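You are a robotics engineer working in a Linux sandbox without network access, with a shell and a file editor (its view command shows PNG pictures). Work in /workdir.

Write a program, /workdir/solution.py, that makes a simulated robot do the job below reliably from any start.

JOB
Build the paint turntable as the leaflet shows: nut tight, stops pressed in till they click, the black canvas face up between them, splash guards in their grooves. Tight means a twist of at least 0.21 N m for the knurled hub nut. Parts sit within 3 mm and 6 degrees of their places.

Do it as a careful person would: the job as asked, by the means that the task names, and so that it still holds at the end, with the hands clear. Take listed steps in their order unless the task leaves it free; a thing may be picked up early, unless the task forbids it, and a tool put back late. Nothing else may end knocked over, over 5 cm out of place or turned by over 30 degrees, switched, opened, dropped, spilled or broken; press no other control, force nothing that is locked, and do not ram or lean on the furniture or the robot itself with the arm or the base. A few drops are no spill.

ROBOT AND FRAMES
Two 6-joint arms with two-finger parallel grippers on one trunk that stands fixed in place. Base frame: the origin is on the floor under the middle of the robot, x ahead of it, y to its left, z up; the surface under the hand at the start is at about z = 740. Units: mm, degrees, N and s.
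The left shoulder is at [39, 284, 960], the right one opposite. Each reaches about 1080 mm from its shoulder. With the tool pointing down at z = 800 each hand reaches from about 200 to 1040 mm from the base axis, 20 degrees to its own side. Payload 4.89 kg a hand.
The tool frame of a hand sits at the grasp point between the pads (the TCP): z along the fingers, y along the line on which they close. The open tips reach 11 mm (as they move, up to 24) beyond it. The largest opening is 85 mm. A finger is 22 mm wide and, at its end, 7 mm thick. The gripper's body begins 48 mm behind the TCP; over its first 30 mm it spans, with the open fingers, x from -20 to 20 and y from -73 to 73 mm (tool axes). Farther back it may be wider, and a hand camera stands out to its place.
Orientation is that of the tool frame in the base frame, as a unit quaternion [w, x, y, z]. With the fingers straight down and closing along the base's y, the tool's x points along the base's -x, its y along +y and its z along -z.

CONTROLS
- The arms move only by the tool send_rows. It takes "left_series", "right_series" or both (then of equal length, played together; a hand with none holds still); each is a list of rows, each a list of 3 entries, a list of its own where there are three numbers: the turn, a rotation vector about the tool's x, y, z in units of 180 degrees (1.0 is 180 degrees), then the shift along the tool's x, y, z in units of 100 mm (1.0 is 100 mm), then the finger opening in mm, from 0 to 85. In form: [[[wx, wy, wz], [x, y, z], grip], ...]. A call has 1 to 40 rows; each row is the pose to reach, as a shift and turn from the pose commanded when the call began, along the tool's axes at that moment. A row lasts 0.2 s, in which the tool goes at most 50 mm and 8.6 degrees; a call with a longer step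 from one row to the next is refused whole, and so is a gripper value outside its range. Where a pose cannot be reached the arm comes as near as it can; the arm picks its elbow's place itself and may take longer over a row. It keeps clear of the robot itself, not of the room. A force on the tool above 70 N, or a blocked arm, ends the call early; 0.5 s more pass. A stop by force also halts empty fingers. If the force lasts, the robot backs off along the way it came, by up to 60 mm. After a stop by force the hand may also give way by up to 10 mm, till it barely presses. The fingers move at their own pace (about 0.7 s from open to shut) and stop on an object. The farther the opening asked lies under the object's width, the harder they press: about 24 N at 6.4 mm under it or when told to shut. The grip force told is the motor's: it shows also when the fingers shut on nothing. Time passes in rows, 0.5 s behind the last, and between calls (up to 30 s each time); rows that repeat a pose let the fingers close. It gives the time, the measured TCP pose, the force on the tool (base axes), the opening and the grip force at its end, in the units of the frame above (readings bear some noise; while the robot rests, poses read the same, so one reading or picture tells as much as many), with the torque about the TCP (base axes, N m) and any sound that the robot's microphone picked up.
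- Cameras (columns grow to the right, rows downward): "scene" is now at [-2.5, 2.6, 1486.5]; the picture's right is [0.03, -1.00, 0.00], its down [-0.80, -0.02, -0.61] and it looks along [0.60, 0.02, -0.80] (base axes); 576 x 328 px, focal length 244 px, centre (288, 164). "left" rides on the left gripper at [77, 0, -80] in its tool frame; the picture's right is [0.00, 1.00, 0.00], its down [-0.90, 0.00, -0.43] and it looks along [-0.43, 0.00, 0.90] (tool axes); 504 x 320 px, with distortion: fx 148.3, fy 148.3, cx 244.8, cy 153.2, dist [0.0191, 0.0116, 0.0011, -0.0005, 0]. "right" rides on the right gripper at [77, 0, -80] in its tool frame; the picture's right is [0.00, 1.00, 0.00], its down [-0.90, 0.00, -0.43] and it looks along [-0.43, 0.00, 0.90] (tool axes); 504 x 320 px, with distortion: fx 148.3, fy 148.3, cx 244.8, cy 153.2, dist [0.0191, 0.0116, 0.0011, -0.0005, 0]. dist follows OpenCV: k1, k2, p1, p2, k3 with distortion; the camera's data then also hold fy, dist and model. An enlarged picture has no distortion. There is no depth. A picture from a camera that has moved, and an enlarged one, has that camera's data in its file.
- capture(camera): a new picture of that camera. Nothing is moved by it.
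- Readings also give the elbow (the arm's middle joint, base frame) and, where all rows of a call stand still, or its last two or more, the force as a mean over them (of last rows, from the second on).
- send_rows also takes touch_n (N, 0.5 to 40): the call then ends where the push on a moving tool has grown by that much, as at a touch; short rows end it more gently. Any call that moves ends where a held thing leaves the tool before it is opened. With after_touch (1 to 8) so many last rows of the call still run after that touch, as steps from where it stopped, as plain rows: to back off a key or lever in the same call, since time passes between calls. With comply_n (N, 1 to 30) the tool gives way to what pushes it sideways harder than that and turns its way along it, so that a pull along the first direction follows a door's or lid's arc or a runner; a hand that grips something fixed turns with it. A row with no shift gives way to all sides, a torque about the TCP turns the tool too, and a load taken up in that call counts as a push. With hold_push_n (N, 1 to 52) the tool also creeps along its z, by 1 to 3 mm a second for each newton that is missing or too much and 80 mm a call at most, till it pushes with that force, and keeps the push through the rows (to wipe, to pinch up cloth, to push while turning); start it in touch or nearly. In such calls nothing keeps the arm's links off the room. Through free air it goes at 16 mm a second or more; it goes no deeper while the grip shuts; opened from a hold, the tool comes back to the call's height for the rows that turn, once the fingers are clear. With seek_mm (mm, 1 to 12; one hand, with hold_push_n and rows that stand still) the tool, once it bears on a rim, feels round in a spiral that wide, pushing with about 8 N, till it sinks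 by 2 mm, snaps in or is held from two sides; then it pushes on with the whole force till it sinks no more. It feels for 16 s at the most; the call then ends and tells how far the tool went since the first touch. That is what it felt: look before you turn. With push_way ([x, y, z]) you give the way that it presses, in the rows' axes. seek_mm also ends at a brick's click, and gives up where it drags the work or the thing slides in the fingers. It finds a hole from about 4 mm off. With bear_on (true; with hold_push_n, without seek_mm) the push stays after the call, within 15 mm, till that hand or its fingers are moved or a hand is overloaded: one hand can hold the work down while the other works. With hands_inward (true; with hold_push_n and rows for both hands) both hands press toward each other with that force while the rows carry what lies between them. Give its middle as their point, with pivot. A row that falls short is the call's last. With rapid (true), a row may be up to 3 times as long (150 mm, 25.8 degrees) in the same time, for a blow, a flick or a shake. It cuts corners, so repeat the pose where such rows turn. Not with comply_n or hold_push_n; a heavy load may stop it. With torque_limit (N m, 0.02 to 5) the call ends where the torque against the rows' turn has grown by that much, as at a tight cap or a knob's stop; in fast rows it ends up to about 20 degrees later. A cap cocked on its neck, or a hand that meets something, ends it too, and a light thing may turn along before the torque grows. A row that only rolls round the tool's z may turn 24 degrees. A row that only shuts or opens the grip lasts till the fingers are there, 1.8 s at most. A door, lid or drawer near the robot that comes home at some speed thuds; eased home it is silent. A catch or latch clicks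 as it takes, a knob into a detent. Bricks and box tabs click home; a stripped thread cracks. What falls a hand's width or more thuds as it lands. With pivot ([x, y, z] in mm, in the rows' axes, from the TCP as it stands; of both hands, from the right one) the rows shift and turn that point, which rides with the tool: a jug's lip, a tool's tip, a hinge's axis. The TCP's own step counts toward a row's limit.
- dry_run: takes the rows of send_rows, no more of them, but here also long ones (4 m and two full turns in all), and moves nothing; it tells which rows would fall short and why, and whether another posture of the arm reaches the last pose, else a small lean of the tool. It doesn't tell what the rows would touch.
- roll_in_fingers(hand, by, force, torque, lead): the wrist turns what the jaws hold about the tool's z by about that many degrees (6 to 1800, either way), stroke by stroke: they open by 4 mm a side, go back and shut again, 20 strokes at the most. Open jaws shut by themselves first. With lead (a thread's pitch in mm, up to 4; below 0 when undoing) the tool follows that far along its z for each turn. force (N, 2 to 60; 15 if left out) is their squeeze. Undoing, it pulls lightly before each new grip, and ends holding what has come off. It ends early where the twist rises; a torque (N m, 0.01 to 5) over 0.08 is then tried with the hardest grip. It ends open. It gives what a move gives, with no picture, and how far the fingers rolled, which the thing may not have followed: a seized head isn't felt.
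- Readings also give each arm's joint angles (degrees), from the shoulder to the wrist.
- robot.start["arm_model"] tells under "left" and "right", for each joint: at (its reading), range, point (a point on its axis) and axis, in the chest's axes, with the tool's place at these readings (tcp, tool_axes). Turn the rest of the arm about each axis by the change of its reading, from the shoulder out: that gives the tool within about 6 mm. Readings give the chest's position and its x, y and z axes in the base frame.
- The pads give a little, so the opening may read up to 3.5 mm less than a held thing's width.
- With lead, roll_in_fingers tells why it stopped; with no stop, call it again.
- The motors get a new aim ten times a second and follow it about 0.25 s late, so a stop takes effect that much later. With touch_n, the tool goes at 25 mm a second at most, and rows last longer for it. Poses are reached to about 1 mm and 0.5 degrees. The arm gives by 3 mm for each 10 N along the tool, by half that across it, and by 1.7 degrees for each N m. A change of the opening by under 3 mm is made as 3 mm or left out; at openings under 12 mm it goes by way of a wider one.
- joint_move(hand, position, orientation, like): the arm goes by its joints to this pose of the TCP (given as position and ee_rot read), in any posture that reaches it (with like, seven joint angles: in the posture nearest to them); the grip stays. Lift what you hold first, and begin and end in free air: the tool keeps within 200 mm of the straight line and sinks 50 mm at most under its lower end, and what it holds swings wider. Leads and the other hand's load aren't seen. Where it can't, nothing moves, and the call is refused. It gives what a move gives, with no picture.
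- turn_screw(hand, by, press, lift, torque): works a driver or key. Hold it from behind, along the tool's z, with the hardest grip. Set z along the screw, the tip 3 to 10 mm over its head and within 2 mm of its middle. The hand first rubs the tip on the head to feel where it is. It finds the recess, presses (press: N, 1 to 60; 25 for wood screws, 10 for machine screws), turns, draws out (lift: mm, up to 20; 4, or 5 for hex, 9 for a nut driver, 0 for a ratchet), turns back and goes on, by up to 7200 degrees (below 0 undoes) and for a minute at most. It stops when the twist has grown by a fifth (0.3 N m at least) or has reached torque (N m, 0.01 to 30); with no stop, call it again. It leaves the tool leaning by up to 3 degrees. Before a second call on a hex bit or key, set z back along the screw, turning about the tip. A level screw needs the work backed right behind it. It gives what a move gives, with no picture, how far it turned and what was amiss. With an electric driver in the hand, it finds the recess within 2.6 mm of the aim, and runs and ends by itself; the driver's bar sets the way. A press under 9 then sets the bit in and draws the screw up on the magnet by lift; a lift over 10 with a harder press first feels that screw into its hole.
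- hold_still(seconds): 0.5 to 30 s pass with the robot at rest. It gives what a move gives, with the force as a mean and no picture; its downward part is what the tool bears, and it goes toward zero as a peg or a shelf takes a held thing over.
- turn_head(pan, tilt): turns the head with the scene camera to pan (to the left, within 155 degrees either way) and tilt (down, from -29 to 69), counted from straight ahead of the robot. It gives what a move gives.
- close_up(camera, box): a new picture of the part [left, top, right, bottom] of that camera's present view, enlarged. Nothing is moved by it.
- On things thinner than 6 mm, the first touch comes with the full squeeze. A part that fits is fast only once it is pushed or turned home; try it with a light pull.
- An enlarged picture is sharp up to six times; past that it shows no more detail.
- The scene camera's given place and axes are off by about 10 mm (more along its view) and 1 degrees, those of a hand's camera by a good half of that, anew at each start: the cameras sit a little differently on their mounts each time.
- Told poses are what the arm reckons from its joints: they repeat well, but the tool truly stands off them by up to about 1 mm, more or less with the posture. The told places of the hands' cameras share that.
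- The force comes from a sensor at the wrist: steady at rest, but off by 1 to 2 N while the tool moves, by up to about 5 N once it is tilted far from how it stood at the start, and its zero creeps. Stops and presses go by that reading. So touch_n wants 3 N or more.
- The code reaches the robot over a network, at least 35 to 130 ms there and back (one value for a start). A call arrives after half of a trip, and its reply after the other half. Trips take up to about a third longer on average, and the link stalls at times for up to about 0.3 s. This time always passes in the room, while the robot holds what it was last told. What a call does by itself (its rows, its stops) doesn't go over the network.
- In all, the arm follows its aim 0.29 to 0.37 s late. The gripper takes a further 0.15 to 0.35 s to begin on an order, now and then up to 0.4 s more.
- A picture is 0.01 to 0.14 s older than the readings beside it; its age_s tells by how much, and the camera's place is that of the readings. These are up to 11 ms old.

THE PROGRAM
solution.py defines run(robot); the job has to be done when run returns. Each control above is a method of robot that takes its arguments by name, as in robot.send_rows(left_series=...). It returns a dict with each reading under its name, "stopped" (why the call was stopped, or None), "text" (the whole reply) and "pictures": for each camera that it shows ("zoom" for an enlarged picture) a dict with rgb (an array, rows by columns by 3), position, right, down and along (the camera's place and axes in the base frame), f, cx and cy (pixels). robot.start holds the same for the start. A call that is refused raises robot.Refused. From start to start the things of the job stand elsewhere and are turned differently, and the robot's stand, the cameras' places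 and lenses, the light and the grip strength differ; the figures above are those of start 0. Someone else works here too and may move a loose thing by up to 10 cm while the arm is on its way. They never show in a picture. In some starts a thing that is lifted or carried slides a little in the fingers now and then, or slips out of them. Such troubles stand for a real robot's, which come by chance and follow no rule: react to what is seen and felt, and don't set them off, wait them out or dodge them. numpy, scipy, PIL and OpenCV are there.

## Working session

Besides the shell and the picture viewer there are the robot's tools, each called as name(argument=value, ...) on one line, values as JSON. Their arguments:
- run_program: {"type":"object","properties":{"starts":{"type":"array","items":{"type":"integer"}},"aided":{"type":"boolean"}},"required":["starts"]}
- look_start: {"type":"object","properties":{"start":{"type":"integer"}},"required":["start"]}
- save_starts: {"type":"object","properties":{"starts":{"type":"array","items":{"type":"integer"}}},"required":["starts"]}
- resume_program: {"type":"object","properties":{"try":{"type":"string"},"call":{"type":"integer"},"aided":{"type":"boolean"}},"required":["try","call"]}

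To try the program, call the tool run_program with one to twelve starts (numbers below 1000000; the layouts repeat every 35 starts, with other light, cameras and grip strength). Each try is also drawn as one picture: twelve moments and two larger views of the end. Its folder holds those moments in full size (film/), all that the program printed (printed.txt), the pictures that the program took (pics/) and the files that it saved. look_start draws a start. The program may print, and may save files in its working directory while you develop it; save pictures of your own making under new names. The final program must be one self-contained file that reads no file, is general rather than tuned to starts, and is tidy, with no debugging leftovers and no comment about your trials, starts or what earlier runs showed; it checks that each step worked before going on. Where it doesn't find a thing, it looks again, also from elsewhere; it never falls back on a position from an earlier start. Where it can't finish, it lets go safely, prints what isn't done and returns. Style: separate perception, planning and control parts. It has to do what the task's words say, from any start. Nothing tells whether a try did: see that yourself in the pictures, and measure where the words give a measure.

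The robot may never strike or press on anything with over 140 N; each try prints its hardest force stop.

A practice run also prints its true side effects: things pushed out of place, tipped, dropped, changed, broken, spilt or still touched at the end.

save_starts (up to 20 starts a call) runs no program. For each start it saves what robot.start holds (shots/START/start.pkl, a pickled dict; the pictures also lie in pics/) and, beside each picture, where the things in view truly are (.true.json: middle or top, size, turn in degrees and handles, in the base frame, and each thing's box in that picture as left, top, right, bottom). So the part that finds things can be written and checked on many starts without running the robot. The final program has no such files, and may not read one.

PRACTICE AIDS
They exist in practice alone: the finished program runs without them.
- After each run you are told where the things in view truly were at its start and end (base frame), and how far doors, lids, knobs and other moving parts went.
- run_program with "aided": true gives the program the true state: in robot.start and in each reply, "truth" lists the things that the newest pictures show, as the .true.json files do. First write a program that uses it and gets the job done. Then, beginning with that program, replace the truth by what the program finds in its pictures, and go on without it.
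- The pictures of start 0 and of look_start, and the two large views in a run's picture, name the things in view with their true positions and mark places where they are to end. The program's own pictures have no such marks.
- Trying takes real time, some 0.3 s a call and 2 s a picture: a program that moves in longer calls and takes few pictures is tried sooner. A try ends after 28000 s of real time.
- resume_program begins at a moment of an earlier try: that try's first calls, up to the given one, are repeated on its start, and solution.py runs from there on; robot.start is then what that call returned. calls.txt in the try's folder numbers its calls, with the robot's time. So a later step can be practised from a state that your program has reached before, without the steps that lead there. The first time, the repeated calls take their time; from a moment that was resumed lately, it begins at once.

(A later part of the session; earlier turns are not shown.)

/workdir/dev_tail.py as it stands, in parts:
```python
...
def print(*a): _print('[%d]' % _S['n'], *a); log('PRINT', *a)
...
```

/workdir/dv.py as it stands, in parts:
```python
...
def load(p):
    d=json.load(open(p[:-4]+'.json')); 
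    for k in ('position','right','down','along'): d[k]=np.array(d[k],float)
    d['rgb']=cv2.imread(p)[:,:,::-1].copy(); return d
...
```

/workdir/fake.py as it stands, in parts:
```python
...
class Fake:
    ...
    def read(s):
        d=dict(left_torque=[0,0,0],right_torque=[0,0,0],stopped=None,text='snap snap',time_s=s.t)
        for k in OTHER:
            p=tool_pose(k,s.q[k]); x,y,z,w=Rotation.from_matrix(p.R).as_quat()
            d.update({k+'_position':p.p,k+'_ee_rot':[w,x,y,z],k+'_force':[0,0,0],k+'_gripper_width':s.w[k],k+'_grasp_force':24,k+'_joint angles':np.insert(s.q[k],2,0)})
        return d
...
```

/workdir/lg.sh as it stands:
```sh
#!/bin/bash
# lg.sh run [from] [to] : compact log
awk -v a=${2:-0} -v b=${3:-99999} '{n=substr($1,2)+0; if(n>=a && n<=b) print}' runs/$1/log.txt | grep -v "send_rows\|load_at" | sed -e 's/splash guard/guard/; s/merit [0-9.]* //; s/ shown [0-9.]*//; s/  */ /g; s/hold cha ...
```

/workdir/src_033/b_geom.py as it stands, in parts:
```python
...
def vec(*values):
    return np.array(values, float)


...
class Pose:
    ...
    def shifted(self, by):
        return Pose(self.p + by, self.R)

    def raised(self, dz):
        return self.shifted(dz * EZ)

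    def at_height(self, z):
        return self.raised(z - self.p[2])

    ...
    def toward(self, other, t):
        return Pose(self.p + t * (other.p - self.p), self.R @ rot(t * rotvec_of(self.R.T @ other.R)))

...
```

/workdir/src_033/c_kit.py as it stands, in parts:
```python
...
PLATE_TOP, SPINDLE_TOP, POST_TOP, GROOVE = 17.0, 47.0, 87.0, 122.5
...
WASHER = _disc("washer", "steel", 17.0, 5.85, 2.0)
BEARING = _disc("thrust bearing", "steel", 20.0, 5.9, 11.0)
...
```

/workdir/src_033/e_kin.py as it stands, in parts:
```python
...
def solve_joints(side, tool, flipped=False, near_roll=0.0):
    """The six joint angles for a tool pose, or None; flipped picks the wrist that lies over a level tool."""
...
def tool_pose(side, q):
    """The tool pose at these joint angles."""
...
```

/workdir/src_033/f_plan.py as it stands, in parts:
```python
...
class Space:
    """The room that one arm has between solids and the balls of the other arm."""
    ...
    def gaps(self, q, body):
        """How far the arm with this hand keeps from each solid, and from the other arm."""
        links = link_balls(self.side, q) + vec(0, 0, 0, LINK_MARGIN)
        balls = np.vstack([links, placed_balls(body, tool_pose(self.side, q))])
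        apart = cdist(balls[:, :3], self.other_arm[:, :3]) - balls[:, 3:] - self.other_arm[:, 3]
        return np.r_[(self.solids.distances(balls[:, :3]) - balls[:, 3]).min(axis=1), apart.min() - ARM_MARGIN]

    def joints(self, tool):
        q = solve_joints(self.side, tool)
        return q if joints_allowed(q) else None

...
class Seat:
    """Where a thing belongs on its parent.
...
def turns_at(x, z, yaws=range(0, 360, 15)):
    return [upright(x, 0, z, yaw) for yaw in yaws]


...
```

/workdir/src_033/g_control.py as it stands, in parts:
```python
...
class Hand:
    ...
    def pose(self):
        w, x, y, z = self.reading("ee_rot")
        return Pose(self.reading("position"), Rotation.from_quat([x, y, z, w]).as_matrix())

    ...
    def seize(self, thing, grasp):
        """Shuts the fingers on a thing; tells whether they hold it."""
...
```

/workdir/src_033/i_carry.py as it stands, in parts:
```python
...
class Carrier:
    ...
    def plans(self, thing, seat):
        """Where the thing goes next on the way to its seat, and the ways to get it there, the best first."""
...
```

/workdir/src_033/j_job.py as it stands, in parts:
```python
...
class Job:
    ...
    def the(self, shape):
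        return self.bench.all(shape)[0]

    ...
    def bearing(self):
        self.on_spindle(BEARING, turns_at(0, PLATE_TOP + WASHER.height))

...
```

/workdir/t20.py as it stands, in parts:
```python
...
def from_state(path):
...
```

```bash
cd /workdir && cat t20.py && cat fake.py && ./lg.sh 033_start9 0 140 200 | tail -40
```

```text
import sys
src=open('fake.py').read().rsplit('\nif __name__',1)[0]; exec(src)
SHAPES = {s.name: s for s in (BASE, HUB, LEAFLET, ORANGE_BAR, GREEN_BAR, WASHER, BEARING, NUT, STOP, CANVAS, GUARD)}
def from_state(path):
    S=json.load(open(path)); R=Fake(); 
    for k in OTHER: R.q[k]=np.delete(S['readings'][k+'_joint angles'],2); R.w[k]=S['readings'][k+'_gripper_width']
    R.start.update(R.read()); j=Job(R); R.job=j; b=j.bench
    things=[Thing(SHAPES[n],Pose(*p)) for n,p,_ in S['things']]
    for t,(_,_,k) in zip(things,S['things']): t.parent=None if k is None else things[k]
    b.base,b.leaflet,b.things=things[0],things[1],things[2:]
    b.holders=[Solid(Pose(*p),h,r) for p,h,r in S['holders']]
    b.spots=[np.array(p) for p in S.get('spots',[])]
    for k in OTHER: j.rig.hands[k].grip=S['hands'][k]['grip']
    return R,j
if __name__=='__main__':
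    R,j=from_state('runs/023_start8/state_11.json')
    for t in j.bench.things: print(t.shape.name,t.pose.p,round(t.pose.yaw,1),t.parent and t.parent.shape.name)
    print(j.bench.base.pose.p,j.bench.base.pose.yaw,j.bench.leaflet.pose.p)
    hub=j.the(HUB); rotor=[t for t in j.bench.things if t.rides_on(hub)]
    sp=j.rig.space_alone(j.left,rotor); sp2=j.rig.space(j.left)
    for end in bar_ends(j.bars()):
        tool=straddle(end,94,0,36)
        print(round(end.yaw),[round(sp.cost(tool.turned(a*EZ,hub.pose.p),gripper_balls(36)),1) for a in range(-45,46,15)], sp.joints(tool), sp2.gaps(solve_joints('left',tool.raised(40)),gripper_balls(36)).min())
    for name,f in j.steps()[11:]:
        try: j.perform(name,f); print(name,'ok')
        except Exception as e: print(traceback.format_exc()[-800:]); break
"""kinematic stand-in: fake.py layouts..."""
exec(open('t7.py').read().split("\nif __name__")[0])
import traceback; WATCH=os.environ.get("WATCH")
class Fake:
    class Refused(Exception): pass
    def __init__(s):
        s.q={k:solve_joints(k,PARKED[k]) for k in OTHER}; s.w={k:85. for k in OTHER}; s.t=0; s.n=0; s.job=None; s.worst=(99,)
        s.start=dict(s.read(),pictures={k:dict(f=148,cx=245,cy=153,rgb=np.zeros((320,504,3))) for k in OTHER})
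    def read(s):
        d=dict(left_torque=[0,0,0],right_torque=[0,0,0],stopped=None,text='snap snap',time_s=s.t)
        for k in OTHER:
            p=tool_pose(k,s.q[k]); x,y,z,w=Rotation.from_matrix(p.R).as_quat()
            d.update({k+'_position':p.p,k+'_ee_rot':[w,x,y,z],k+'_force':[0,0,0],k+'_gripper_width':s.w[k],k+'_grasp_force':24,k+'_joint angles':np.insert(s.q[k],2,0)})
        return d
    def send_rows(s,touch_n=None,**a):
        s.n+=1
        for key,rows in a.items():
            k=key[:-7]; P=tool_pose(k,s.q[k]); last=P; assert 0<len(rows)<=40
            for w,x,g in rows:
                p=P@Pose(np.array(x)*100,rot(np.array(w)*180)); d=last.gap(p); assert d[0]<=50 and d[1]<=8.6,d; last=p
                q=solve_joints(k,p,near_roll=s.q[k][5])
                if q is None or np.any(q<JOINT_LOW-4) or np.any(q>JOINT_HIGH+4) or np.abs(q-s.q[k]).max()>25: print('  JOINTS',k,q,s.q[k]); assert q is not None
                s.q[k]=q
            h=s.job.rig.hands[k]; s.w[k]=max(g,s.w[k]) if h.load else g
        s.t+=.2*len(rows)+.7
        return s.read()
    def hold_still(s,**a): s.t+=.7; return s.read()
    def roll_in_fingers(s,**a): return dict(s.read(),stopped='torque asked',**{'fingers rolled':2200})
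_seize=Hand.seize
def seize(h,thing,g):
    j=h.jaws
    def jaws(o): j(o); h.link.robot.w[h.side]=g.width; h.link.readings[h.side+'_gripper_width']=g.width
    h.jaws=jaws; r=_seize(h,thing,g); del h.jaws; return r
Hand.seize=seize
Lookout.sight=lambda s,hand,thing,*a,**k: thing.pose
Lookout.held_part=lambda s,h: h.load.pose
def _hg(s,hand):
    guard, tool, watcher = hand.load, hand.pose, s.rig.other(hand); rim=guard.pose(GUARD.edges[::5,:3]); t0=s.link.robot.t
    s.rig.move_to_see(watcher, poses_before_face(rim.mean(axis=0), guard.pose.R[:, 1], watcher.pose), rim, [guard])
    sp=s.rig.space(watcher); sp.solid_list=s.bench.solids([guard])+hand.blockers(); d=rim.mean(axis=0)-watcher.pose(HAND_CAMERA.p)
    if WATCH: print('   watch',watcher.side,'seen %.2f square %.2f dist %.0f t %.0f'%(sp.seen_share(watcher.pose,rim,watcher.grip),abs(unit(d)@guard.pose.R[:,1]),np.linalg.norm(d),s.link.robot.t-t0))
    s.rig.park(watcher)
    return guard.pose
Lookout.held_guard=_hg
_feel=Hand.feel
Hand.feel=lambda h,p,f,step=4.: _feel(h,p,f,step) or (1. if f==3. and step==2. else 0.)
def press(r,tools,push): r.play_both({k:[t.raised(d) for d in (15,0,35)] for k,t in tools.items()}); return 2
Rig.press_both=press
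def make(s):
    R=Fake(); j=Job(R); R.job=j; b=bench_of(s); j.bench.__dict__.update(b.__dict__); return R,j
if __name__=='__main__':
  for s in [int(a) for a in sys.argv[1:]]:
    R,j=make(s); out=[]; c00=time.process_time()
    for name,f in j.steps()[1:]:
        t0,c0=R.t,time.process_time()
        try: j.perform(name,f)
        except Exception as e: print(s,name,repr(e),traceback.format_exc()[-1500:]); break
        out.append('%.0f+%.0f'%(R.t-t0,time.process_time()-c0))
    j.withdraw(); print(s,' '.join(out),'| total %.0f+%.0f'%(R.t,time.process_time()-c00),flush=True)
[63 176s] DROP washer look [ 731.7 -103.97 809.8 ]
[63 176s] PRINT washer: dropped
[65 178s] resting washer reach 280 cpu 5 [([733.0, -113.0, 758.0], 0), ([733.0, -113.0, 759.0], 0)] | truth [([891.0, 21.0, 759.0], 180.0, 0), ([735.0, -112.0, 758.0], -165.0, 0)]
[67 185s] resting washer reach 35 cpu 0 [([733.0, -113.0, 758.0], 0), ([733.0, -113.0, 759.0], 0)] | truth [([891.0, 21.0, 759.0], 180.0, 0), ([735.0, -112.0, 758.0], -165.0, 0)]
[69 191s] resting washer reach 35 cpu 0 [([733.0, -113.0, 758.0], 0), ([733.0, -113.0, 759.0], 0)] | truth [([891.0, 21.0, 759.0], 180.0, 0), ([735.0, -112.0, 758.0], -165.0, 0)]
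[69 191s] found again washer [ 733.16 -112.81 757. ] | err [-1.8 -0.8 0. ] yaw 0.0 tt 0
[72 216s] plan washer left cost 2.2 wide 42 pinch 
[73 216s] sight l washer sup 0.98 col 1.00 n 85 (1 fits) moved [1.61 1.35] -0.0 | err [-0.2 0.5 0. ] yaw 0.0 tt 0
[81 228s] seize l washer False width 26.5 force 0.0 tool [ 737.7 -111.7 783.8] [ 0.25 0.06 -0.97]
[83 232s] PRINT washer: the fingers did not get round it
[85 234s] resting washer reach 280 cpu 4 [([735.0, -112.0, 758.0], 0), ([735.0, -112.0, 759.0], 0)] | truth [([891.0, 21.0, 759.0], 180.0, 0), ([735.0, -112.0, 758.0], -165.0, 0)]
[87 240s] resting washer reach 35 cpu 0 [([735.0, -112.0, 759.0], 0), ([735.0, -112.0, 758.0], 0)] | truth [([891.0, 21.0, 759.0], 180.0, 0), ([735.0, -112.0, 758.0], -165.0, 0)]
[89 246s] resting washer reach 35 cpu 0 [([736.0, -112.0, 759.0], 0), ([736.0, -112.0, 758.0], 0)] | truth [([891.0, 21.0, 759.0], 180.0, 0), ([735.0, -112.0, 758.0], -165.0, 0)]
[89 246s] found again washer [ 735.49 -112.09 757. ] | err [ 0.5 -0.1 0. ] yaw 0.0 tt 0
[90 259s] plan washer left cost 2.1 wide 42 pinch 
[91 259s] sight l washer sup 0.96 col 0.96 n 84 (1 fits) moved [ 0.12 -0.04] 0.0 | err [ 0.6 -0.1 0. ] yaw 0.0 tt 0
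[98 270s] seize l washer False width 26.5 force 0.3 tool [ 738.3 -113.9 783.7] [ 0.25 -0.07 -0.97]
[100 273s] PRINT washer: the fingers did not get round it
[102 275s] resting washer reach 280 cpu 4 [([736.0, -113.0, 759.0], 0), ([736.0, -113.0, 758.0], 0)] | truth [([891.0, 21.0, 759.0], 180.0, 0), ([736.0, -113.0, 758.0], -165.0, 0)]
[104 281s] resting washer reach 35 cpu 0 [([736.0, -113.0, 758.0], 0), ([736.0, -113.0, 759.0], 0)] | truth [([891.0, 21.0, 759.0], 180.0, 0), ([736.0, -113.0, 758.0], -165.0, 0)]
[106 287s] resting washer reach 35 cpu 0 [([736.0, -112.0, 759.0], 0), ([736.0, -113.0, 758.0], 0)] | truth [([891.0, 21.0, 759.0], 180.0, 0), ([736.0, -113.0, 758.0], -165.0, 0)]
[106 287s] found again washer [ 736.04 -112.81 757. ] | err [0. 0.2 0. ] yaw 0.0 tt 0
[107 300s] plan washer left cost 2.2 wide 42 pinch 
[108 300s] sight l washer sup 0.94 col 0.99 n 88 (1 fits) moved [0.22 0.24] 0.0 | err [0.3 0.4 0. ] yaw 0.0 tt 0
[114 310s] seize l washer True width 32.8 force 27.6 tool [ 738.9 -114.2 781.7] [ 0.22 -0.13 -0.97]
[117 313s] sight l base sup 1.00 col 1.00 n 33 (1 fits) moved [1.88 1.5 ] 0.0 | err [-0.1 0.6 0.5] yaw -0.0 tt 0
[119 315s] load l washer sup 0.89 col 0.74 n 109 (2 fits) hc [-0.43 0.13 -0. ] [ 0.23 -0.13 -0. ] | err [ 0.4 0.6 -0.3] yaw 0.0 tt 0
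[123 321s] lower True off [ 0.37 -0.48 2.4 ]
[126 324s] sight l washer sup 0.96 col 0.94 n 74 (1 fits) moved [ 0.31 -0.56] 0.0 | err [0.2 0. 0. ] yaw 0.0 tt 0
[126 324s] === STEP 2 put on the thrust bearing cpu 79 pics 38
[127 353s] plan thrust bearing left cost 2.2 wide 53 
[128 353s] sight l thrust bearing sup 0.82 col 0.69 n 142 (1 fits) moved [-0.02 1.04] 0.0 | err [-0. 0.5 0.5] yaw 0.0 tt 0
[131 360s] seize l thrust bearing True width 38.6 force 32.0 tool [ 433.8 -351.1 767.6] [ 0.22 -0.14 -0.97]
[132 362s] PRINT thrust bearing: what the left hand held slipped out
[134 366s] resting thrust bearing reach 280 cpu 2 [([438.0, -355.0, 745.0], 0)] | truth [([437.0, -355.0, 745.0], -106.0, 0)]
[136 374s] resting thrust bearing reach 35 cpu 4 [([438.0, -354.0, 745.0], 0), ([438.0, -354.0, 745.0], 0)] | truth [([437.0, -355.0, 745.0], -106.0, 0)]
[138 381s] resting thrust bearing reach 35 cpu 3 [([437.0, -354.0, 745.0], 0), ([435.0, -352.0, 749.0], 11), ([437.0, -354.0, 747.0], 5)] | truth [([437.0, -355.0, 745.0], -106.0, 0)]
[138 381s] found again thrust bearing [ 437.58 -354.52 740. ] | err [0.6 0.5 0.5] yaw 0.0 tt 0
[139 390s] plan thrust bearing left cost 2.1 wide 53 
[140 390s] sight l thrust bearing sup 0.85 col 1.00 n 143 (1 fits) moved [0.46 0.16] -0.0 | err [1. 0.6 0.5] yaw 0.0 tt 0
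```

```bash
cd /workdir && cat t31.py t37.py dev.py | head -150; cat x_drop2.py; cat ed.py
```

```text
src=open('t20.py').read().rsplit('\nif __name__',1)[0]; exec(src)
import pickle
def un(o):
    if isinstance(o,tuple) and o and isinstance(o[0],str):
        if o[0]=='Pose': return Pose(o[1],o[2])
        if o[0]=='Solid': return Solid(Pose(o[1],o[2]),o[3],o[4])
        if o[0]=='Shape': return SHAPES[o[1]]
    if isinstance(o,(list,tuple)): return [un(x) for x in o]
    return o
def cases(run):
    f=open(f'runs/{run}/cases.pkl','rb'); out=[]
    while True:
        try: out.append(pickle.load(f))
        except EOFError: return out
def rest_case(run,n):
    c=[c for c in cases(run) if c['kind']=='rest' and c['n']==n][0]
    R=Fake(); j=Job(R); R.job=j; b=j.bench
    th=[Thing(SHAPES[a],un(p)) for a,p,_ in c['things']]; thing=[t for t,x in zip(th,c['things']) if x[2]][0]
    b.base,b.leaflet,b.things=th[0],th[1],th[2:]; b.holders=un(c['holders']); b.spots=c['spots']
    v=View(pic(log_pics(run)[n]),brightness=c['brightness']); v.camera=un(c['camera']); v.blockers=un(c['blockers'])
    return j,thing,v,c
if __name__=='__main__':
    j,thing,v,c=rest_case('029_start40',259); thing.pose=un(c['result'])[0]
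    print(thing.pose.p,thing.pose.R[:,2],j.bench.spots)
    seat=righting_seat(j.bench,thing); print(len(seat.poses))
    for sp in j.carrier.spaces(thing):
        G=GRASPS[STOP]+AWKWARD_GRASPS[STOP]
        ok=[g for g in G if sp.cost(thing.pose@g.tool,gripper_balls(g.wide))<math.inf]
        ok2=[g for g in ok if sp.line_cost([thing.pose@g.tool,(thing.pose@g.tool).shifted(thing.pose.R@g.back)],gripper_balls(g.wide))<math.inf]
        ok3=[g for g in ok2 if best_place(sp,g,seat.places(),6)[0]<math.inf]
        print(sp.side,len(ok),len(ok2),len(ok3),[(thing.pose@g.tool).R[:,2] for g in ok2][:6])
    ims=[draw(v,[(STOP,thing.pose)],1)]
    for run,n in (('029_start37',51),('029_start44',63),('029_start44',61)):
        j,thing,v,c=rest_case(run,n); ims.append(draw(v,[(WASHER,un(c['result'])[0])],1))
    sheet(ims,2)
src=open('t31.py').read().rsplit('\nif __name__',1)[0]; exec(src)
for run,n in (('030_start47',276),('030_start44',192),('030_start37',206)):
    j,thing,v,c=rest_case(run,n); thing.pose=j.bench.settled(thing,j.lookout.resting_poses(v,thing,c['near'],c['reach'])[0]); p=thing.pose
    j.bench.things=[t for t in j.bench.things if t.shape not in (HUB,NUT,BEARING,*BARS) or thing.shape is WASHER]
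    seat=Seat(j.bench.base,turns_at(0,PLATE_TOP+2),30) if thing.shape is WASHER else Seat(j.bench.base,turns_at(60,PLATE_TOP+50),9); t0=time.time()
    goal,plans=j.carrier.plans(thing,seat); print(run,n,thing.shape.name,p.p,round(p.tilt),p.R[:,2],goal is seat,len(plans),'%.0fs'%(time.time()-t0))
    for q in plans[:3]: print('    ',q.side,'%.1f'%q.cost,q.grasp.wide,(p@q.grasp.tool).R[:,2],(p@q.grasp.tool)((0,0,tip_reach(q.grasp.width))),q.place.p,round(q.place.tilt))
    if not plans:
        t0=time.time(); D=drag_plans(j.carrier.spaces(thing),thing); print('   drags',len(D),'%.0fs'%(time.time()-t0),[(s,t.R[:,2],w) for s,t,w in D[:3]])
import glob,json,os,sys,time
exec(''.join(open('src/'+f).read() for f in sorted(os.listdir('src')) if f[0] in 'abcdef'))
np.set_printoptions(precision=2,suppress=True,linewidth=160)
def pic(p):
    d=json.load(open(p[:-4]+'.json')); d['rgb']=cv2.imread(p)[:,:,::-1].copy(); return d
CAM=Pose((77,0,-80),np.c_[[0,1,0],[-.9037,0,-.4282],[-.4282,0,.9037]])
def hand_view(p,w=85,corr=Pose()):
    v=View(pic(p),corr); tool=v.told@CAM.inv(); v.tool=tool; v.blockers=[s.placed(tool) for s in gripper_blockers(w)]; return v
def draw(view,items,scale=2):
    im=cv2.resize((view.rgb[:,:,::-1]*255).astype('u1'),None,fx=scale,fy=scale,interpolation=cv2.INTER_CUBIC)
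    for shape,pose,*o in items:
        m=Match(view,shape,pose,o[0] if o else [],1.5)
        for p,off,w in zip(view.project(pose(m.points)),m.offsets,m.weights):
            good=w>.5 and abs(off)<1.2
            cv2.circle(im,tuple(int(round((c+.5)*scale*4-2)) for c in p),4,(0,255,255) if good else (255,0,255),-1,cv2.LINE_AA,2)
    return im
def sheet(ims,cols,out='v/a.png',scale=1):
    h=max(i.shape[0] for i in ims); w=max(i.shape[1] for i in ims); M=np.zeros((-(-len(ims)//cols)*h,cols*w,3),'u1')
    for k,i in enumerate(ims): M[k//cols*h:k//cols*h+i.shape[0],k%cols*w:k%cols*w+i.shape[1]]=i
    cv2.imwrite(out,cv2.resize(M,None,fx=scale,fy=scale,interpolation=cv2.INTER_AREA))
from truth_list import truth
def T(s,name): return [t for t in truth(s%35) if name in t['name']]
def survey_pics(s): return sorted(glob.glob(f'runs/021_start{s}/pics/*.png'))[-17:]
STARTS=[0,1,5,8,9,12,15,17,45]
def run_state(run,k=1):
    d=json.load(open(f'runs/{run}/state_{k:02d}.json')); return d
def mount_of(run,side,k=1): return Pose(*run_state(run,k)['hands'][side]['mount'])
def log_pics(run):
    """call number -> picture path"""
    calls=[int(l.split()[0]) for l in open(f'runs/{run}/calls.txt') if 'close_up' in l]
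    return dict(zip(calls,sorted(glob.glob(f'runs/{run}/pics/*zoom.png'),key=lambda p:int(os.path.basename(p).split('_')[0]))))

_D = dict(todo=None, count=collections.Counter(), stage=None, job=None)
_PLANS = {(705, -110): {(WASHER, 1): 'look', (ORANGE_BAR, 1): 'aim', (NUT, 1): 'aim', (STOP, 2): 'aim', (CANVAS, 1): 'lift', (GUARD, 4): 'aim'},
          (655, -60): {(BEARING, 1): 'look', (GREEN_BAR, 1): 'look', (WASHER, 2): 'aim', (STOP, 4): 'look', (CANVAS, 1): 'aim', (GUARD, 4): 'look'},
          (655, -110): {(HUB, 1): 'aim', (WASHER, 2): 'look', (STOP, 3): 'aim', (STOP, 4): 'lift', (CANVAS, 1): 'lift', (GUARD, 4): 'lift'},
          None: {(WASHER, 1): 'aim', (ORANGE_BAR, 1): 'look', (NUT, 1): 'look', (STOP, 1): 'lift', (STOP, 3): 'look', (CANVAS, 1): 'aim', (GUARD, 4): 'aim'}}
def _drop(hand, why):
    wide = min(85., hand.width + 12); hand.grip = wide
    hand.link.call('send_rows', **{hand.side + '_series': hand.rows([hand.pose] * 3)})
    log('DROP', hand.load.shape.name, why, hand.load.pose.p); hand.load = None; _D['stage'] = None
    raise Slipped('dropped')
_sz = Hand.seize
def _seize3(self, thing, grasp):
    r = _sz(self, thing, grasp); _D['stage'] = None
    if r and not getattr(thing, 'tested', 0):
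        thing.tested = 1; _D['count'][thing.shape] += 1; _D['stage'] = _D['todo'].get((thing.shape, _D['count'][thing.shape]))
        if _D['stage'] == 'lift': self.go(self.pose.raised(32), step=10); _drop(self, 'lift')
    return r
Hand.seize = _seize3
_up = Lookout.update
def _update3(self, hand, thing, *a, **k):
    if hand.load and _D['stage'] == 'look': _drop(hand, 'look')
    return _up(self, hand, thing, *a, **k)
Lookout.update = _update3
_lw = Carrier.lower
def _lower3(self, hand, place, seat):
    if _D['stage'] == 'aim': _drop(hand, 'aim')
    return _lw(self, hand, place, seat)
Carrier.lower = _lower3
_pf = Job.perform
def _perform3(job, name, step):
    try:
        _pf(job, name, step)
        if name == 'find the kit':
            p = job.bench.base.pose.p; _D['todo'] = next((v for k, v in _PLANS.items() if k and np.abs(p[:2] - k).max() < 10), _PLANS[None])
    except (Missing, Setback) as e:
        print('FAILED', name, repr(e))
        if job.left.load or job.right.load or name in ('find the kit', 'put on the hub') or 'arm' in name: raise
        if 'washer' in name: job.loose(WASHER).parent = Thing(WASHER, Pose())
Job.perform = _perform3
_c3 = Link.call
def _capped(self, name, **a):
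    if _S['t'] > 1750: raise RuntimeError('time cap')
    return _c3(self, name, **a)
Link.call = _capped
def sub(path,*pairs):
    s=open(path).read()
    for a,b in zip(pairs[::2],pairs[1::2]):
        assert s.count(a)==1,(path,s.count(a),a[:80])
        s=s.replace(a,b)
    open(path,'w').write(s)
def between(path,start,end,new):
    s=open(path).read(); i=s.index(start); j=len(s) if end is None else s.index(end,i)
    open(path,'w').write(s[:i]+new+s[j:])
```

```bash
cd /workdir && awk '{n=substr($1,2)+0; if(n>=139 && n<=175) print}' runs/033_start9/log.txt | cut -c1-260 | head -50; sed -n 140,175p runs/033_start9/calls.txt | cut -c1-150
```

```text
[139 390s] plan thrust bearing left cost 2.1 wide 53  
[140 390s] sight l thrust bearing merit 0.85 sup 0.85 col 1.00 shown 1.00 n 143 (1 fits) moved [0.46 0.16] -0.0 | err [1.  0.6 0.5] yaw 0.0 truetilt 0
[141 393s]    send_rows [('l', [433.3, -355.1, 767.4], [-1.1, -0.8, -0.5], 52.6)]   
[143 396s] seize l thrust bearing True width 40.2 force 32.8 tool [ 431.9 -355.8  767.1] [ 0.25  0.07 -0.97]
[146 403s] load l thrust bearing merit 0.91 sup 0.91 col 1.00 shown 0.92 n 131 (2 fits) hold change [0.15 0.72 0.  ] [-0.08  0.26  0.  ]  | err [ 0.7  1.3 -0.3] yaw 0.0 truetilt 0
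[150 408s]    send_rows [('l', [431.9, -356.4, 767.1], [-0.2, 0.7, 0.3], 40.2)] stopped in row 8 (left hand): the force on the tool changed by as much as was asked; the commanded pose now li  
[150 408s] lower True off [ 0.14  0.58 -0.01]
[152 412s] PRINT Again: put on the thrust bearing, as no free path to a viewpoint for the left hand.
[152 412s] === STEP 2 put on the thrust bearing cpu 120 pics 44
[152 412s] plan thrust bearing left cost 2.1 wide 53  
[153 412s] sight l thrust bearing merit 0.85 sup 0.85 col 0.99 shown 1.00 n 143 (1 fits) moved [-0.   -0.17] -0.0 | err [0.6 0.3 0.5] yaw 0.0 truetilt 0
[154 416s]    send_rows [('l', [431.6, -356.7, 767.6], [-0.1, 0.0, 0.0], 53.8)]   
[155 418s] seize l thrust bearing True width 40.2 force 31.9 tool [ 431.6 -356.8  767.6] [ 0.25  0.06 -0.97]
[158 424s] load l thrust bearing merit 0.90 sup 0.90 col 1.00 shown 0.92 n 131 (2 fits) hold change [-0.02  0.57  0.  ] [-0.02  0.38  0.  ]  | err [0.  1.  0.3] yaw 0.0 truetilt 0
[162 430s]    send_rows [('l', [431.8, -357.5, 767.4], [0.2, 0.4, 0.4], 40.2)] stopped in row 8 (left hand): the force on the tool changed by as much as was asked; the commanded pose now li  
[162 430s] lower True off [ 0.44 -0.65 -0.13]
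[164 433s] PRINT Again: put on the thrust bearing, as no free path to a viewpoint for the left hand.
[164 433s] === STEP 2 put on the thrust bearing cpu 125 pics 46
[164 433s] plan thrust bearing left cost 2.1 wide 53  
[165 433s] sight l thrust bearing merit 0.85 sup 0.85 col 1.00 shown 1.00 n 143 (1 fits) moved [ 0.47 -0.27] -0.0 | err [0.  0.2 0.5] yaw 0.0 truetilt 0
[166 438s]    send_rows [('l', [432.2, -356.5, 766.8], [-0.3, -0.1, 0.5], 53.8)]   
[167 440s] seize l thrust bearing True width 40.2 force 32.3 tool [ 432.2 -356.5  766.8] [ 0.25  0.07 -0.97]
[170 446s] load l thrust bearing merit 0.91 sup 0.91 col 1.00 shown 0.91 n 130 (2 fits) hold change [-0.06  0.6   0.  ] [-0.07  0.4   0.  ]  | err [ 0.5  1.1 -0.1] yaw 0.0 truetilt 0
[172 450s]    send_rows [('l', [431.6, -357.1, 766.6], [0.2, 0.1, 0.6], 40.2)] stopped in row 8 (left hand): the force on the tool changed by as much as was asked; the commanded pose now li  
[172 450s] lower True off [ 0.12 -0.42 -0.12]
[174 453s] PRINT Again: put on the thrust bearing, as no free path to a viewpoint for the left hand.
[174 453s] === STEP 2 put on the thrust bearing cpu 129 pics 48
[174 453s] plan thrust bearing left cost 2.1 wide 53  
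[175 453s] sight l thrust bearing merit 0.86 sup 0.86 col 1.00 shown 1.00 n 143 (1 fits) moved [-0.04 -0.74] -0.0 | err [0.5 0.7 0.5] yaw 0.0 truetilt 0
140 389.7 s close_up
141 392.9 s send_rows
142 393.9 s send_rows
143 396.1 s send_rows
144 398.3 s send_rows
145 403.0 s send_rows
146 403.1 s close_up
147 404.1 s send_rows
148 405.1 s send_rows
149 406.1 s send_rows
150 408.5 s send_rows
151 409.8 s send_rows
152 411.6 s send_rows
153 413.1 s close_up
154 416.3 s send_rows
155 418.5 s send_rows
156 420.7 s send_rows
157 424.5 s send_rows
158 424.6 s close_up
159 425.6 s send_rows
160 426.6 s send_rows
161 427.5 s send_rows
162 430.1 s send_rows
163 431.4 s send_rows
164 433.2 s send_rows
165 434.6 s close_up
166 437.8 s send_rows
167 440.1 s send_rows
168 442.2 s send_rows
169 446.0 s send_rows
170 446.1 s close_up
171 447.1 s send_rows
172 449.6 s send_rows
173 451.0 s send_rows
174 452.8 s send_rows
175 454.5 s close_up
```

```bash
cd /workdir && cat > t47.py <<'E'
src=open('t20.py').read().rsplit('\nif __name__',1)[0]; exec(src)
R,j=from_state('runs/033_start9/state_02.json')
print(j.bench.base.pose.p,j.bench.base.pose.yaw,j.bench.leaflet.pose.p,j.bench.leaflet.pose.yaw,j.the(BEARING).pose.p)
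_route=Space.route
def route(s,start,goal,body,upside=None):
    try: r=_route(s,start,goal,body,upside); print('route ok',len(r),goal.p); return r
    except NoWay:
        print('route FAIL',tool_pose(s.side,start).p,start,'->',goal.p,s.joints(goal),'gaps',s.gaps(start,body).min(),s.gaps(start,body).argmin(),s.gaps(s.joints(goal),body).min(), s.gaps(s.joints(goal),body).argmin()); raise
Space.route=route
try: j.bearing()
except Exception as e: print(repr(e))
seat=Seat(j.bench.base,turns_at(0, PLATE_TOP + WASHER.height),30)
for p in j.carrier.plans(j.the(BEARING),seat)[1]: print(p.side,round(p.cost,2),(j.the(BEARING).pose@p.grasp.tool).R[:,2],solve_joints(p.side,j.the(BEARING).pose@p.grasp.tool),solve_joints(p.side,p.place@p.grasp.tool))
E
python3 t47.py
```

```text
[ 704.92 -109.43  740.  ] -0.014438195051359234 [ 701.32 -296.63  740.  ] -1.1137134951020133 [ 437.58 -354.52  740.  ]
route FAIL [ 431.8  -356.08  812.18] [ 59.49  60.74  48.46 113.28 104.45  74.05] -> [ 699.74 -106.44  871.18] [ 30.15  46.32  70.11 131.43  90.04   0.13] gaps 25.41645810784933 1 57.000000000000114 6
route FAIL [ 431.8  -356.08  812.18] [ 59.49  60.74  48.46 113.28 104.45  74.05] -> [745.73 -86.81 836.18] [ 27.22  51.74  65.44 132.16  89.28  -2.7 ] gaps 25.41645810784933 1 33.7128971512471 6
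route FAIL [ 431.8  -356.08  812.18] [ 59.49  60.74  48.46 113.28 104.45  74.05] -> [ 705.71 -156.08  836.18] [ 33.05  53.61  61.78 130.37  90.79   2.93] gaps 25.41645810784933 1 33.71289715124652 6
route FAIL [ 431.8  -356.08  812.18] [ 59.49  60.74  48.46 113.28 104.45  74.05] -> [ 751.69 -136.45  871.18] [ 30.14  54.78  53.98 123.76  90.03   0.12] gaps 25.41645810784933 1 68.05822560018294 6
route FAIL [ 431.8  -356.08  812.18] [ 59.49  60.74  48.46 113.28 104.45  74.05] -> [711.28 -26.49 836.18] [ 24.19  43.94  80.52 139.39  88.5   -5.62] gaps 25.41645810784933 1 52.000000000000114 4
route FAIL [ 431.8  -356.08  812.18] [ 59.49  60.74  48.46 113.28 104.45  74.05] -> [ 636.25 -156.37  836.18] [ 36.01  47.18  74.29 136.4   91.55   5.79] gaps 25.41645810784933 1 39.66761371526787 9
route ok 1 [ 431.8  -356.08  785.18]
NoWay('no free path to a viewpoint for the left hand')
left 2.12 [ 0.25  0.07 -0.97] [ 59.49  63.65  49.61 117.34 104.45  74.05] [ 30.15  52.5   72.47 139.97  90.04   0.13]
left 2.13 [ 0.22  0.13 -0.97] [ 59.66  66.28  43.11 109.46 105.    89.73] [ 30.15  52.5   72.47 139.97  90.04   0.13]
left 2.14 [ 0.22 -0.13 -0.97] [ 57.17  58.54  62.83 134.77  96.81  26.45] [ 30.15  52.5   72.47 139.97  90.04   0.13]
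left 2.16 [ 0.26  0.   -0.97] [ 59.01  61.5   55.09 124.43 102.83  58.2 ] [ 30.15  52.5   72.47 139.97  90.04   0.13]
left 2.19 [ 0.25 -0.07 -0.97] [ 58.22  59.81  59.5  130.35 100.22  42.31] [ 30.15  52.5   72.47 139.97  90.04   0.13]
left 2.46 [ 0.22  0.13 -0.97] [ 59.66  66.28  43.11 109.46 105.   -90.27] [26.15 62.85 44.87 99.22 77.59 55.21]
left 2.7 [ 0.18  0.18 -0.97] [ 59.51  69.43  35.59 101.17 104.51 -74.92] [26.15 62.85 44.87 99.22 77.59 55.21]
left 2.71 [ 0.18  0.18 -0.97] [ 59.51  69.43  35.59 101.17 104.51 105.08] [ 30.15  52.5   72.47 139.97  90.04   0.13]
right 2.96 [ 0.22  0.13 -0.97] [-19.2   16.   153.03 178.94  78.69 -48.29] [ 14.92  40.24  97.55 152.79  89.98  -0.07]
right 3.0 [ 0.22 -0.13 -0.97] [ -6.3   18.73 150.74 183.26  95.95  22.9 ] [ 14.92  40.24  97.55 152.79  89.98  -0.07]
right 3.03 [ 0.25  0.07 -0.97] [-16.48  17.27 153.73 183.86  82.21 -30.68] [ 14.92  40.24  97.55 152.79  89.98  -0.07]
right 3.09 [ 0.26  0.   -0.97] [-13.16  18.24 153.52 186.38  86.6  -12.8 ] [ 14.92  40.24  97.55 152.79  89.98  -0.07]
right 3.1 [ 0.25 -0.07 -0.97] [ -9.62  18.71 152.48 186.13  91.37   5.12] [ 14.92  40.24  97.55 152.79  89.98  -0.07]
right 3.41 [ 0.18  0.18 -0.97] [-21.05  14.79 151.46 172.44  76.31 -65.39] [ 14.92  40.24  97.55 152.79  89.98  -0.07]
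right 3.5 [ 0.22  0.13 -0.97] [-19.2   16.   153.03 178.94  78.69 131.71] [ 14.93  50.68  67.23 102.91  90.01  -0.05]
right 3.58 [ 0.18  0.18 -0.97] [-21.05  14.79 151.46 172.44  76.31 114.61] [ 14.93  50.68  67.23 102.91  90.01  -0.05]
```

```bash
cd /workdir && cat > t48.py <<'E'
src=open('t20.py').read().rsplit('\nif __name__',1)[0]; exec(src)
R,j=from_state('runs/033_start9/state_02.json')
_route=Space.route
def route(s,start,goal,body,upside=None):
    try: r=_route(s,start,goal,body,upside); return r
    except NoWay:
        here=tool_pose(s.side,start); end=s.joints(goal)
        print('up',here.R[2]@upside,goal.R[2]@upside)
        t0=time.time()
        for _ in range(200): s.gaps(start,body)
        print('ms',(time.time()-t0)*5)
        for z in (850,900,950,1000,1100):
            for mid in ([],[s.joints(here.toward(goal,.5).shifted(vec(-150,150,0)).at_height(z))]):
                st=[start,s.raised(here,z),*mid,s.raised(goal,z),end]
                out=[]
                for a,b in zip(st,st[1:]):
                    if a is None or b is None: out.append(None); continue
                    G=np.array([s.gaps(a+t*(b-a),body) for t in np.linspace(0,1,30)]); U=min(tool_pose(s.side,a+t*(b-a)).R[2]@upside for t in np.linspace(0,1,30))
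                    out.append((round(G.min()),int(G.min(axis=0).argmin()),round(U,2)))
                print(z,out, G.shape)
        raise SystemExit
Space.route=route
j.bearing()
E
python3 t48.py
```

```text
up 0.9999999999999999 0.9999999999999998
ms 1.5911471843719482
850 [(25, 1, np.float64(1.0)), (-12, 1, np.float64(1.0)), (57, 6, np.float64(1.0))] (30, 59)
850 [(25, 1, np.float64(1.0)), (-6, 19, np.float64(1.0)), (9, 40, np.float64(1.0)), (57, 6, np.float64(1.0))] (30, 59)
900 [(6, 58, np.float64(1.0)), (4, 1, np.float64(1.0)), (57, 6, np.float64(1.0))] (30, 59)
900 [(6, 58, np.float64(1.0)), (6, 58, np.float64(1.0)), (41, 40, np.float64(1.0)), (57, 6, np.float64(1.0))] (30, 59)
950 [(-1, 58, np.float64(1.0)), (-1, 58, np.float64(1.0)), (57, 6, np.float64(1.0))] (30, 59)
950 [(-1, 58, np.float64(1.0)), (-1, 58, np.float64(1.0)), (90, 40, np.float64(1.0)), (57, 6, np.float64(1.0))] (30, 59)
1000 [(-5, 58, np.float64(1.0)), (2, 58, np.float64(1.0)), (57, 6, np.float64(1.0))] (30, 59)
1000 [(-5, 58, np.float64(1.0)), (2, 58, np.float64(1.0)), (140, 40, np.float64(1.0)), (57, 6, np.float64(1.0))] (30, 59)
1100 [(-7, 58, np.float64(1.0)), (17, 58, np.float64(1.0)), (57, 6, np.float64(1.0))] (30, 59)
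1100 [(-7, 58, np.float64(1.0)), (17, 58, np.float64(1.0)), (197, 58, np.float64(1.0)), (57, 6, np.float64(1.0))] (30, 59)
```

```bash
cd /workdir && grep -n "does not get to" runs/033_start8/log.txt | head -3; n=$(grep -n "does not get to" runs/033_start8/log.txt | head -1 | cut -d: -f1); sed -n "$((n-26)),$((n+2))p" runs/033_start8/log.txt | cut -c1-230; ls runs/033_start8 | head -30; grep -rl "trunk" runs/0*/printed.txt | head
```

```text
276:[513 1670s] PRINT Again: put in the stops, as the left hand does not get to [248.  44. 781.].
287:[539 1739s] PRINT Again: put in the stops, as the left hand does not get to [248.  44. 781.].
[464 1557s] sight l orange cross arm merit 0.83 sup 0.83 col 1.00 shown 0.37 n 104 (3 fits) moved [-4.87  0.03] -1.1 | err [0.3 0.1 2. ] yaw 0.5 truetilt 0
[466 1558s] load l stop merit 0.94 sup 0.94 col 0.72 shown 0.82 n 86 (2 fits) hold change [ 0.18 -0.39 -0.  ] [ 0.06 -0.01 -0.  ]  | err [ 0.1 -0.6  0. ] yaw 0.0 truetilt 0
[470 1564s]    send_rows [('l', [572.3, -13.0, 835.4], [-1.4, 0.3, 2.2], 26.0)]   
[470 1564s] lower False off [0.15 0.38 0.7 ]
[473 1566s] sight l orange cross arm merit 0.83 sup 0.83 col 1.00 shown 0.36 n 100 (1 fits) moved [-0.32 -0.03] -0.1 | err [-0.   0.1  2. ] yaw 0.4 truetilt 0
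[475 1568s] load l stop merit 0.95 sup 0.95 col 0.73 shown 0.90 n 95 (2 fits) hold change [0.09 0.33 0.  ] [-0.    0.18  0.  ]  | err [-0.2 -0.6  0.2] yaw 0.0 truetilt 0
[477 1571s]    send_rows [('l', [573.2, -14.1, 834.5], [0.4, 0.4, 0.9], 26.0)]   
[477 1571s] lower True off [ 0.71  0.08 -0.2 ]
[480 1574s] sight l stop merit 0.95 sup 0.95 col 1.00 shown 1.00 n 112 (1 fits) moved [0.27 0.15] -0.0 | err [-0.7 -0.3  2. ] yaw 0.0 truetilt 0
[481 1579s] plan stop left cost 1.3 wide 39  
[482 1579s] sight l stop merit 0.95 sup 0.95 col 0.98 shown 1.00 n 112 (1 fits) moved [ 0.5  -0.36] 0.0 | err [ 0.6 -0.5  0. ] yaw 0.0 truetilt 0
[483 1582s]    send_rows [('l', [339.0, 134.4, 780.7], [-0.5, 0.1, 1.1], 39.5)]   
[484 1584s] seize l stop True width 26.0 force 25.3 tool [339.  134.4 780.6] [ 0.    0.01 -1.  ]
[487 1592s] DROP stop look [ 680.21 -112.1   840.7 ]
[487 1592s] PRINT stop: dropped
[489 1596s] resting stop reach 280 cpu 7 [([700.0, -142.0, 770.0], 124), ([700.0, -142.0, 770.0], 123), ([700.0, -142.0, 770.0], 124)] | truth [([735.0, -7.0, 815.0], -163.0, 0), ([573.0, -13.0, 814.0], 138.0, 0), ([698.0, -141.0,
[491 1604s] resting stop reach 35 cpu 3 [([700.0, -142.0, 770.0], 125), ([700.0, -142.0, 770.0], 125), ([700.0, -142.0, 770.0], 125)] | truth [([735.0, -7.0, 815.0], -163.0, 0), ([573.0, -13.0, 814.0], 138.0, 0), ([698.0, -141.0, 
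[493 1612s] resting stop reach 35 cpu 4 [([699.0, -143.0, 770.0], 124), ([699.0, -143.0, 770.0], 124), ([699.0, -143.0, 770.0], 124)] | truth [([735.0, -7.0, 815.0], -163.0, 0), ([573.0, -13.0, 814.0], 138.0, 0), ([698.0, -141.0, 
[493 1612s] found again stop [ 702.95 -143.52  774.15]  | err [-0.6 -0.8  1.2] yaw 0.0 truetilt 126
[494 1626s] plan stop left cost 5.2 wide 39  VIA tilt 46
[495 1626s] sight l stop merit 0.74 sup 0.83 col 0.60 shown 1.00 n 88 (1 fits) moved [-0.4  -0.08] -2.6 | err [-0.9 -0.7  1.2] yaw 0.0 truetilt 126
[497 1630s]    send_rows [('l', [691.6, -143.7, 790.6], [-1.9, -1.3, 1.5], 39.2)]   
[498 1632s] seize l stop True width 26.0 force 25.4 tool [ 691.5 -143.7  790.5] [ 0.36  0.04 -0.93]
[507 1661s] load l stop merit 0.84 sup 0.93 col 0.60 shown 0.78 n 65 (2 fits) hold change [0.49 0.09 0.01] [0.   0.17 0.56]  | err [-0.3 -1.1  1.2] yaw 0.0 truetilt 125
[511 1667s]    send_rows [('l', [691.2, -143.7, 790.5], [-1.2, -0.6, 2.8], 26.0)] stopped in row 13 (left hand): the force on the tool changed by as much as was asked; the commanded pose now l  
[511 1667s] lower True off [-0.4  -0.09  0.06]
[513 1670s] PRINT Again: put in the stops, as the left hand does not get to [248.  44. 781.].
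[513 1670s] === STEP 9 put in the stops cpu 504 pics 166
[516 1680s] sight l green cross arm merit 0.75 sup 0.75 col 1.00 shown 0.77 n 191 (1 fits) moved [ 0.01 -0.3 ] -0.4 | err [ 0.3 -0.9  2. ] yaw -0.5 truetilt 0
calls.txt
cases.pkl
film
film.png
log.txt
pics
printed.txt
solution.py
state_01.json
state_02.json
state_03.json
state_04.json
state_05.json
state_06.json
state_07.json
state_08.json
state_09.json
runs/012_start18/printed.txt
```

```bash
cd /workdir && grep -h "trunk" runs/012_start18/printed.txt | cut -c1-400 | head -8; sed -n 496,510p runs/033_start8/calls.txt; grep -n "send_rows\|DROP" runs/033_start8/log.txt | awk -F'[][]' '{split($2,a," "); if (a[1]>=498 && a[1]<=510) print}' | cut -c1-300; python3 - <<'E'
import json
d=json.load(open('/workdir/runs/033_start8/state_09.json')); print(d['spots'])
E
```

```text
  131 down r [656.9 -97.2 840.4] w 24.0 gf 27.3 F [ 0.  -0.5 -2.2] T [0.01 0.02 0.04] the right forearm leant on something, up to 44 N | hardest press of base, trunk or arm so far: 44 N | stopped in row 21 (right hand): touch
  155 lifted l [840.2  48.8 830.9] w 26.0 gf 0.0 F [ 0.  -0.3 -0.2] T [ 0.05  0.01 -0.01] hardest press of base, trunk or arm so far: 44 N
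  165 down l [654.7 -10.2 829.6] w 26.4 gf 0.2 F [-0.1 -0.3  1.1] T [ 0.08 -0.01  0.03] hardest press of base, trunk or arm so far: 44 N | stopped in row 16 (left hand): touch
496 1626.9 s send_rows
497 1630.0 s send_rows
498 1632.1 s send_rows
499 1634.2 s send_rows
500 1642.2 s send_rows
501 1646.1 s send_rows
502 1647.0 s send_rows
503 1647.9 s send_rows
504 1648.8 s send_rows
505 1657.1 s send_rows
506 1661.2 s send_rows
507 1661.3 s close_up
508 1662.3 s send_rows
509 1663.2 s send_rows
510 1664.1 s send_rows
[[265.2789490097966, 44.71653256293897, 740.0], [337.82024455516813, -231.7244658942429, 740.0], [1044.8122385253182, -186.01519250639825, 740.0], [399.5558452592312, 62.629107120561244, 740.0], [945.6566396421116, -49.71864549750868, 740.0]]
```

```bash
cd /workdir && for f in runs/0{2[2-9],3[0-3]}_start*/log.txt; do [ -f $f ] || continue; s=$(grep -c "seize.*True" $f); first=$(grep -m1 "STEP" $f | sed 's/.*STEP \([0-9]*\).*/\1/'); sl=$(awk '/seize.*True/{n++; t=$2} /slipped out/{printf " {lift#%d %s at %s seized %s}", n, $4, $2, t}' $f); echo "$(dirname $f | sed 's/runs.//') from $first lifts $s $sl"; done | awk '$5>0'
```

```text
023_start1 from 0 lifts 1 
023_start10 from 0 lifts 1 
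023_start8 from 0 lifts 12  {lift#2 looking at 242s] seized 225s]}
026_start0 from 0 lifts 9 
026_start1 from 0 lifts 11 
026_start12 from 0 lifts 12  {lift#5 green at 253s] seized 251s]}
028_start0 from 0 lifts 13 
028_start1 from 0 lifts 16 
028_start10 from 0 lifts 17  {lift#4 orange at 237s] seized 233s]}
028_start12 from 0 lifts 16  {lift#2 thrust at 159s] seized 158s]}
029_start37 from 0 lifts 2 
029_start40 from 0 lifts 21 
029_start44 from 0 lifts 1 
030_start37 from  lifts 13  {lift#4 washer: at 344s] seized 342s]} {lift#5 washer: at 471s] seized 469s]}
030_start44 from  lifts 12  {lift#11 splash at 3175s] seized 3173s]}
031_start48 from  lifts 2  {lift#2 splash at 409s] seized 274s]}
032_start2 from 0 lifts 17  {lift#2 thrust at 152s] seized 148s]}
032_start3 from 0 lifts 5 
032_start5 from 0 lifts 16 
032_start6 from 0 lifts 16 
033_start13 from 0 lifts 13 
033_start7 from 0 lifts 17 
033_start8 from 0 lifts 14  {lift#2 thrust at 163s] seized 156s]}
033_start9 from 0 lifts 19  {lift#3 thrust at 362s] seized 360s]} {lift#8 hub: at 493s] seized 488s]}
```

```bash
cd /workdir && grep -h "heard" runs/0{2[6-9],3[0-3]}_start*/log.txt | sed 's/.*\(\[.heard.*\)/\1/' | sed 's/[0-9.]\+/N/g' | sort | uniq -c | sort -rn | head -20; grep -h "pressed" runs/0{2[6-9],3[0-3]}_start*/log.txt | awk '{print $3,$4}' | sort | uniq -c; grep -l "not where it was seen" runs/0{2[2-9],3[0-3]}_start*/log.txt; cat t43.py
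```

```text
     20 ['heard: snap, snap'] 
      3 ['heard: snap'] 
      2 ['heard: thud'] 
      1 ['heard: pop'] 
      1 pressed 0
      1 pressed 1
     21 pressed 2
runs/023_start1/log.txt
runs/023_start10/log.txt
runs/023_start8/log.txt
runs/030_start37/log.txt
runs/030_start47/log.txt
runs/032_start3/log.txt
src=open('t31.py').read().rsplit('\nif __name__',1)[0]; exec(src)
for n in (61,76,101,103,131):
    j,thing,v,c=rest_case('033_start8',n); L=j.lookout; b=j.bench; shape=thing.shape
    for fit in search(v,shape,upright(*c['near'][:2],740),c['reach'],count=4,others=b.solids([thing]))[:2]:
        p=fit.pose.levelled().at_height(740); inner=np.vstack([shape.spots, shape.core]) - 0.8 * EZ
        print(n,p.p,'%.2f %.2f %.2f'%(fit.merit,fit.support,fit.colour),'insight %.2f'%L.in_sight(fit,shape,thing),L.is_vacant(shape,p,thing),[round(Solids(t.solids()).distances(p(inner)).min(),1) for t in (b.base,b.leaflet)])
print(b.leaflet.pose.p,b.leaflet.pose.yaw,b.base.pose.p)
```

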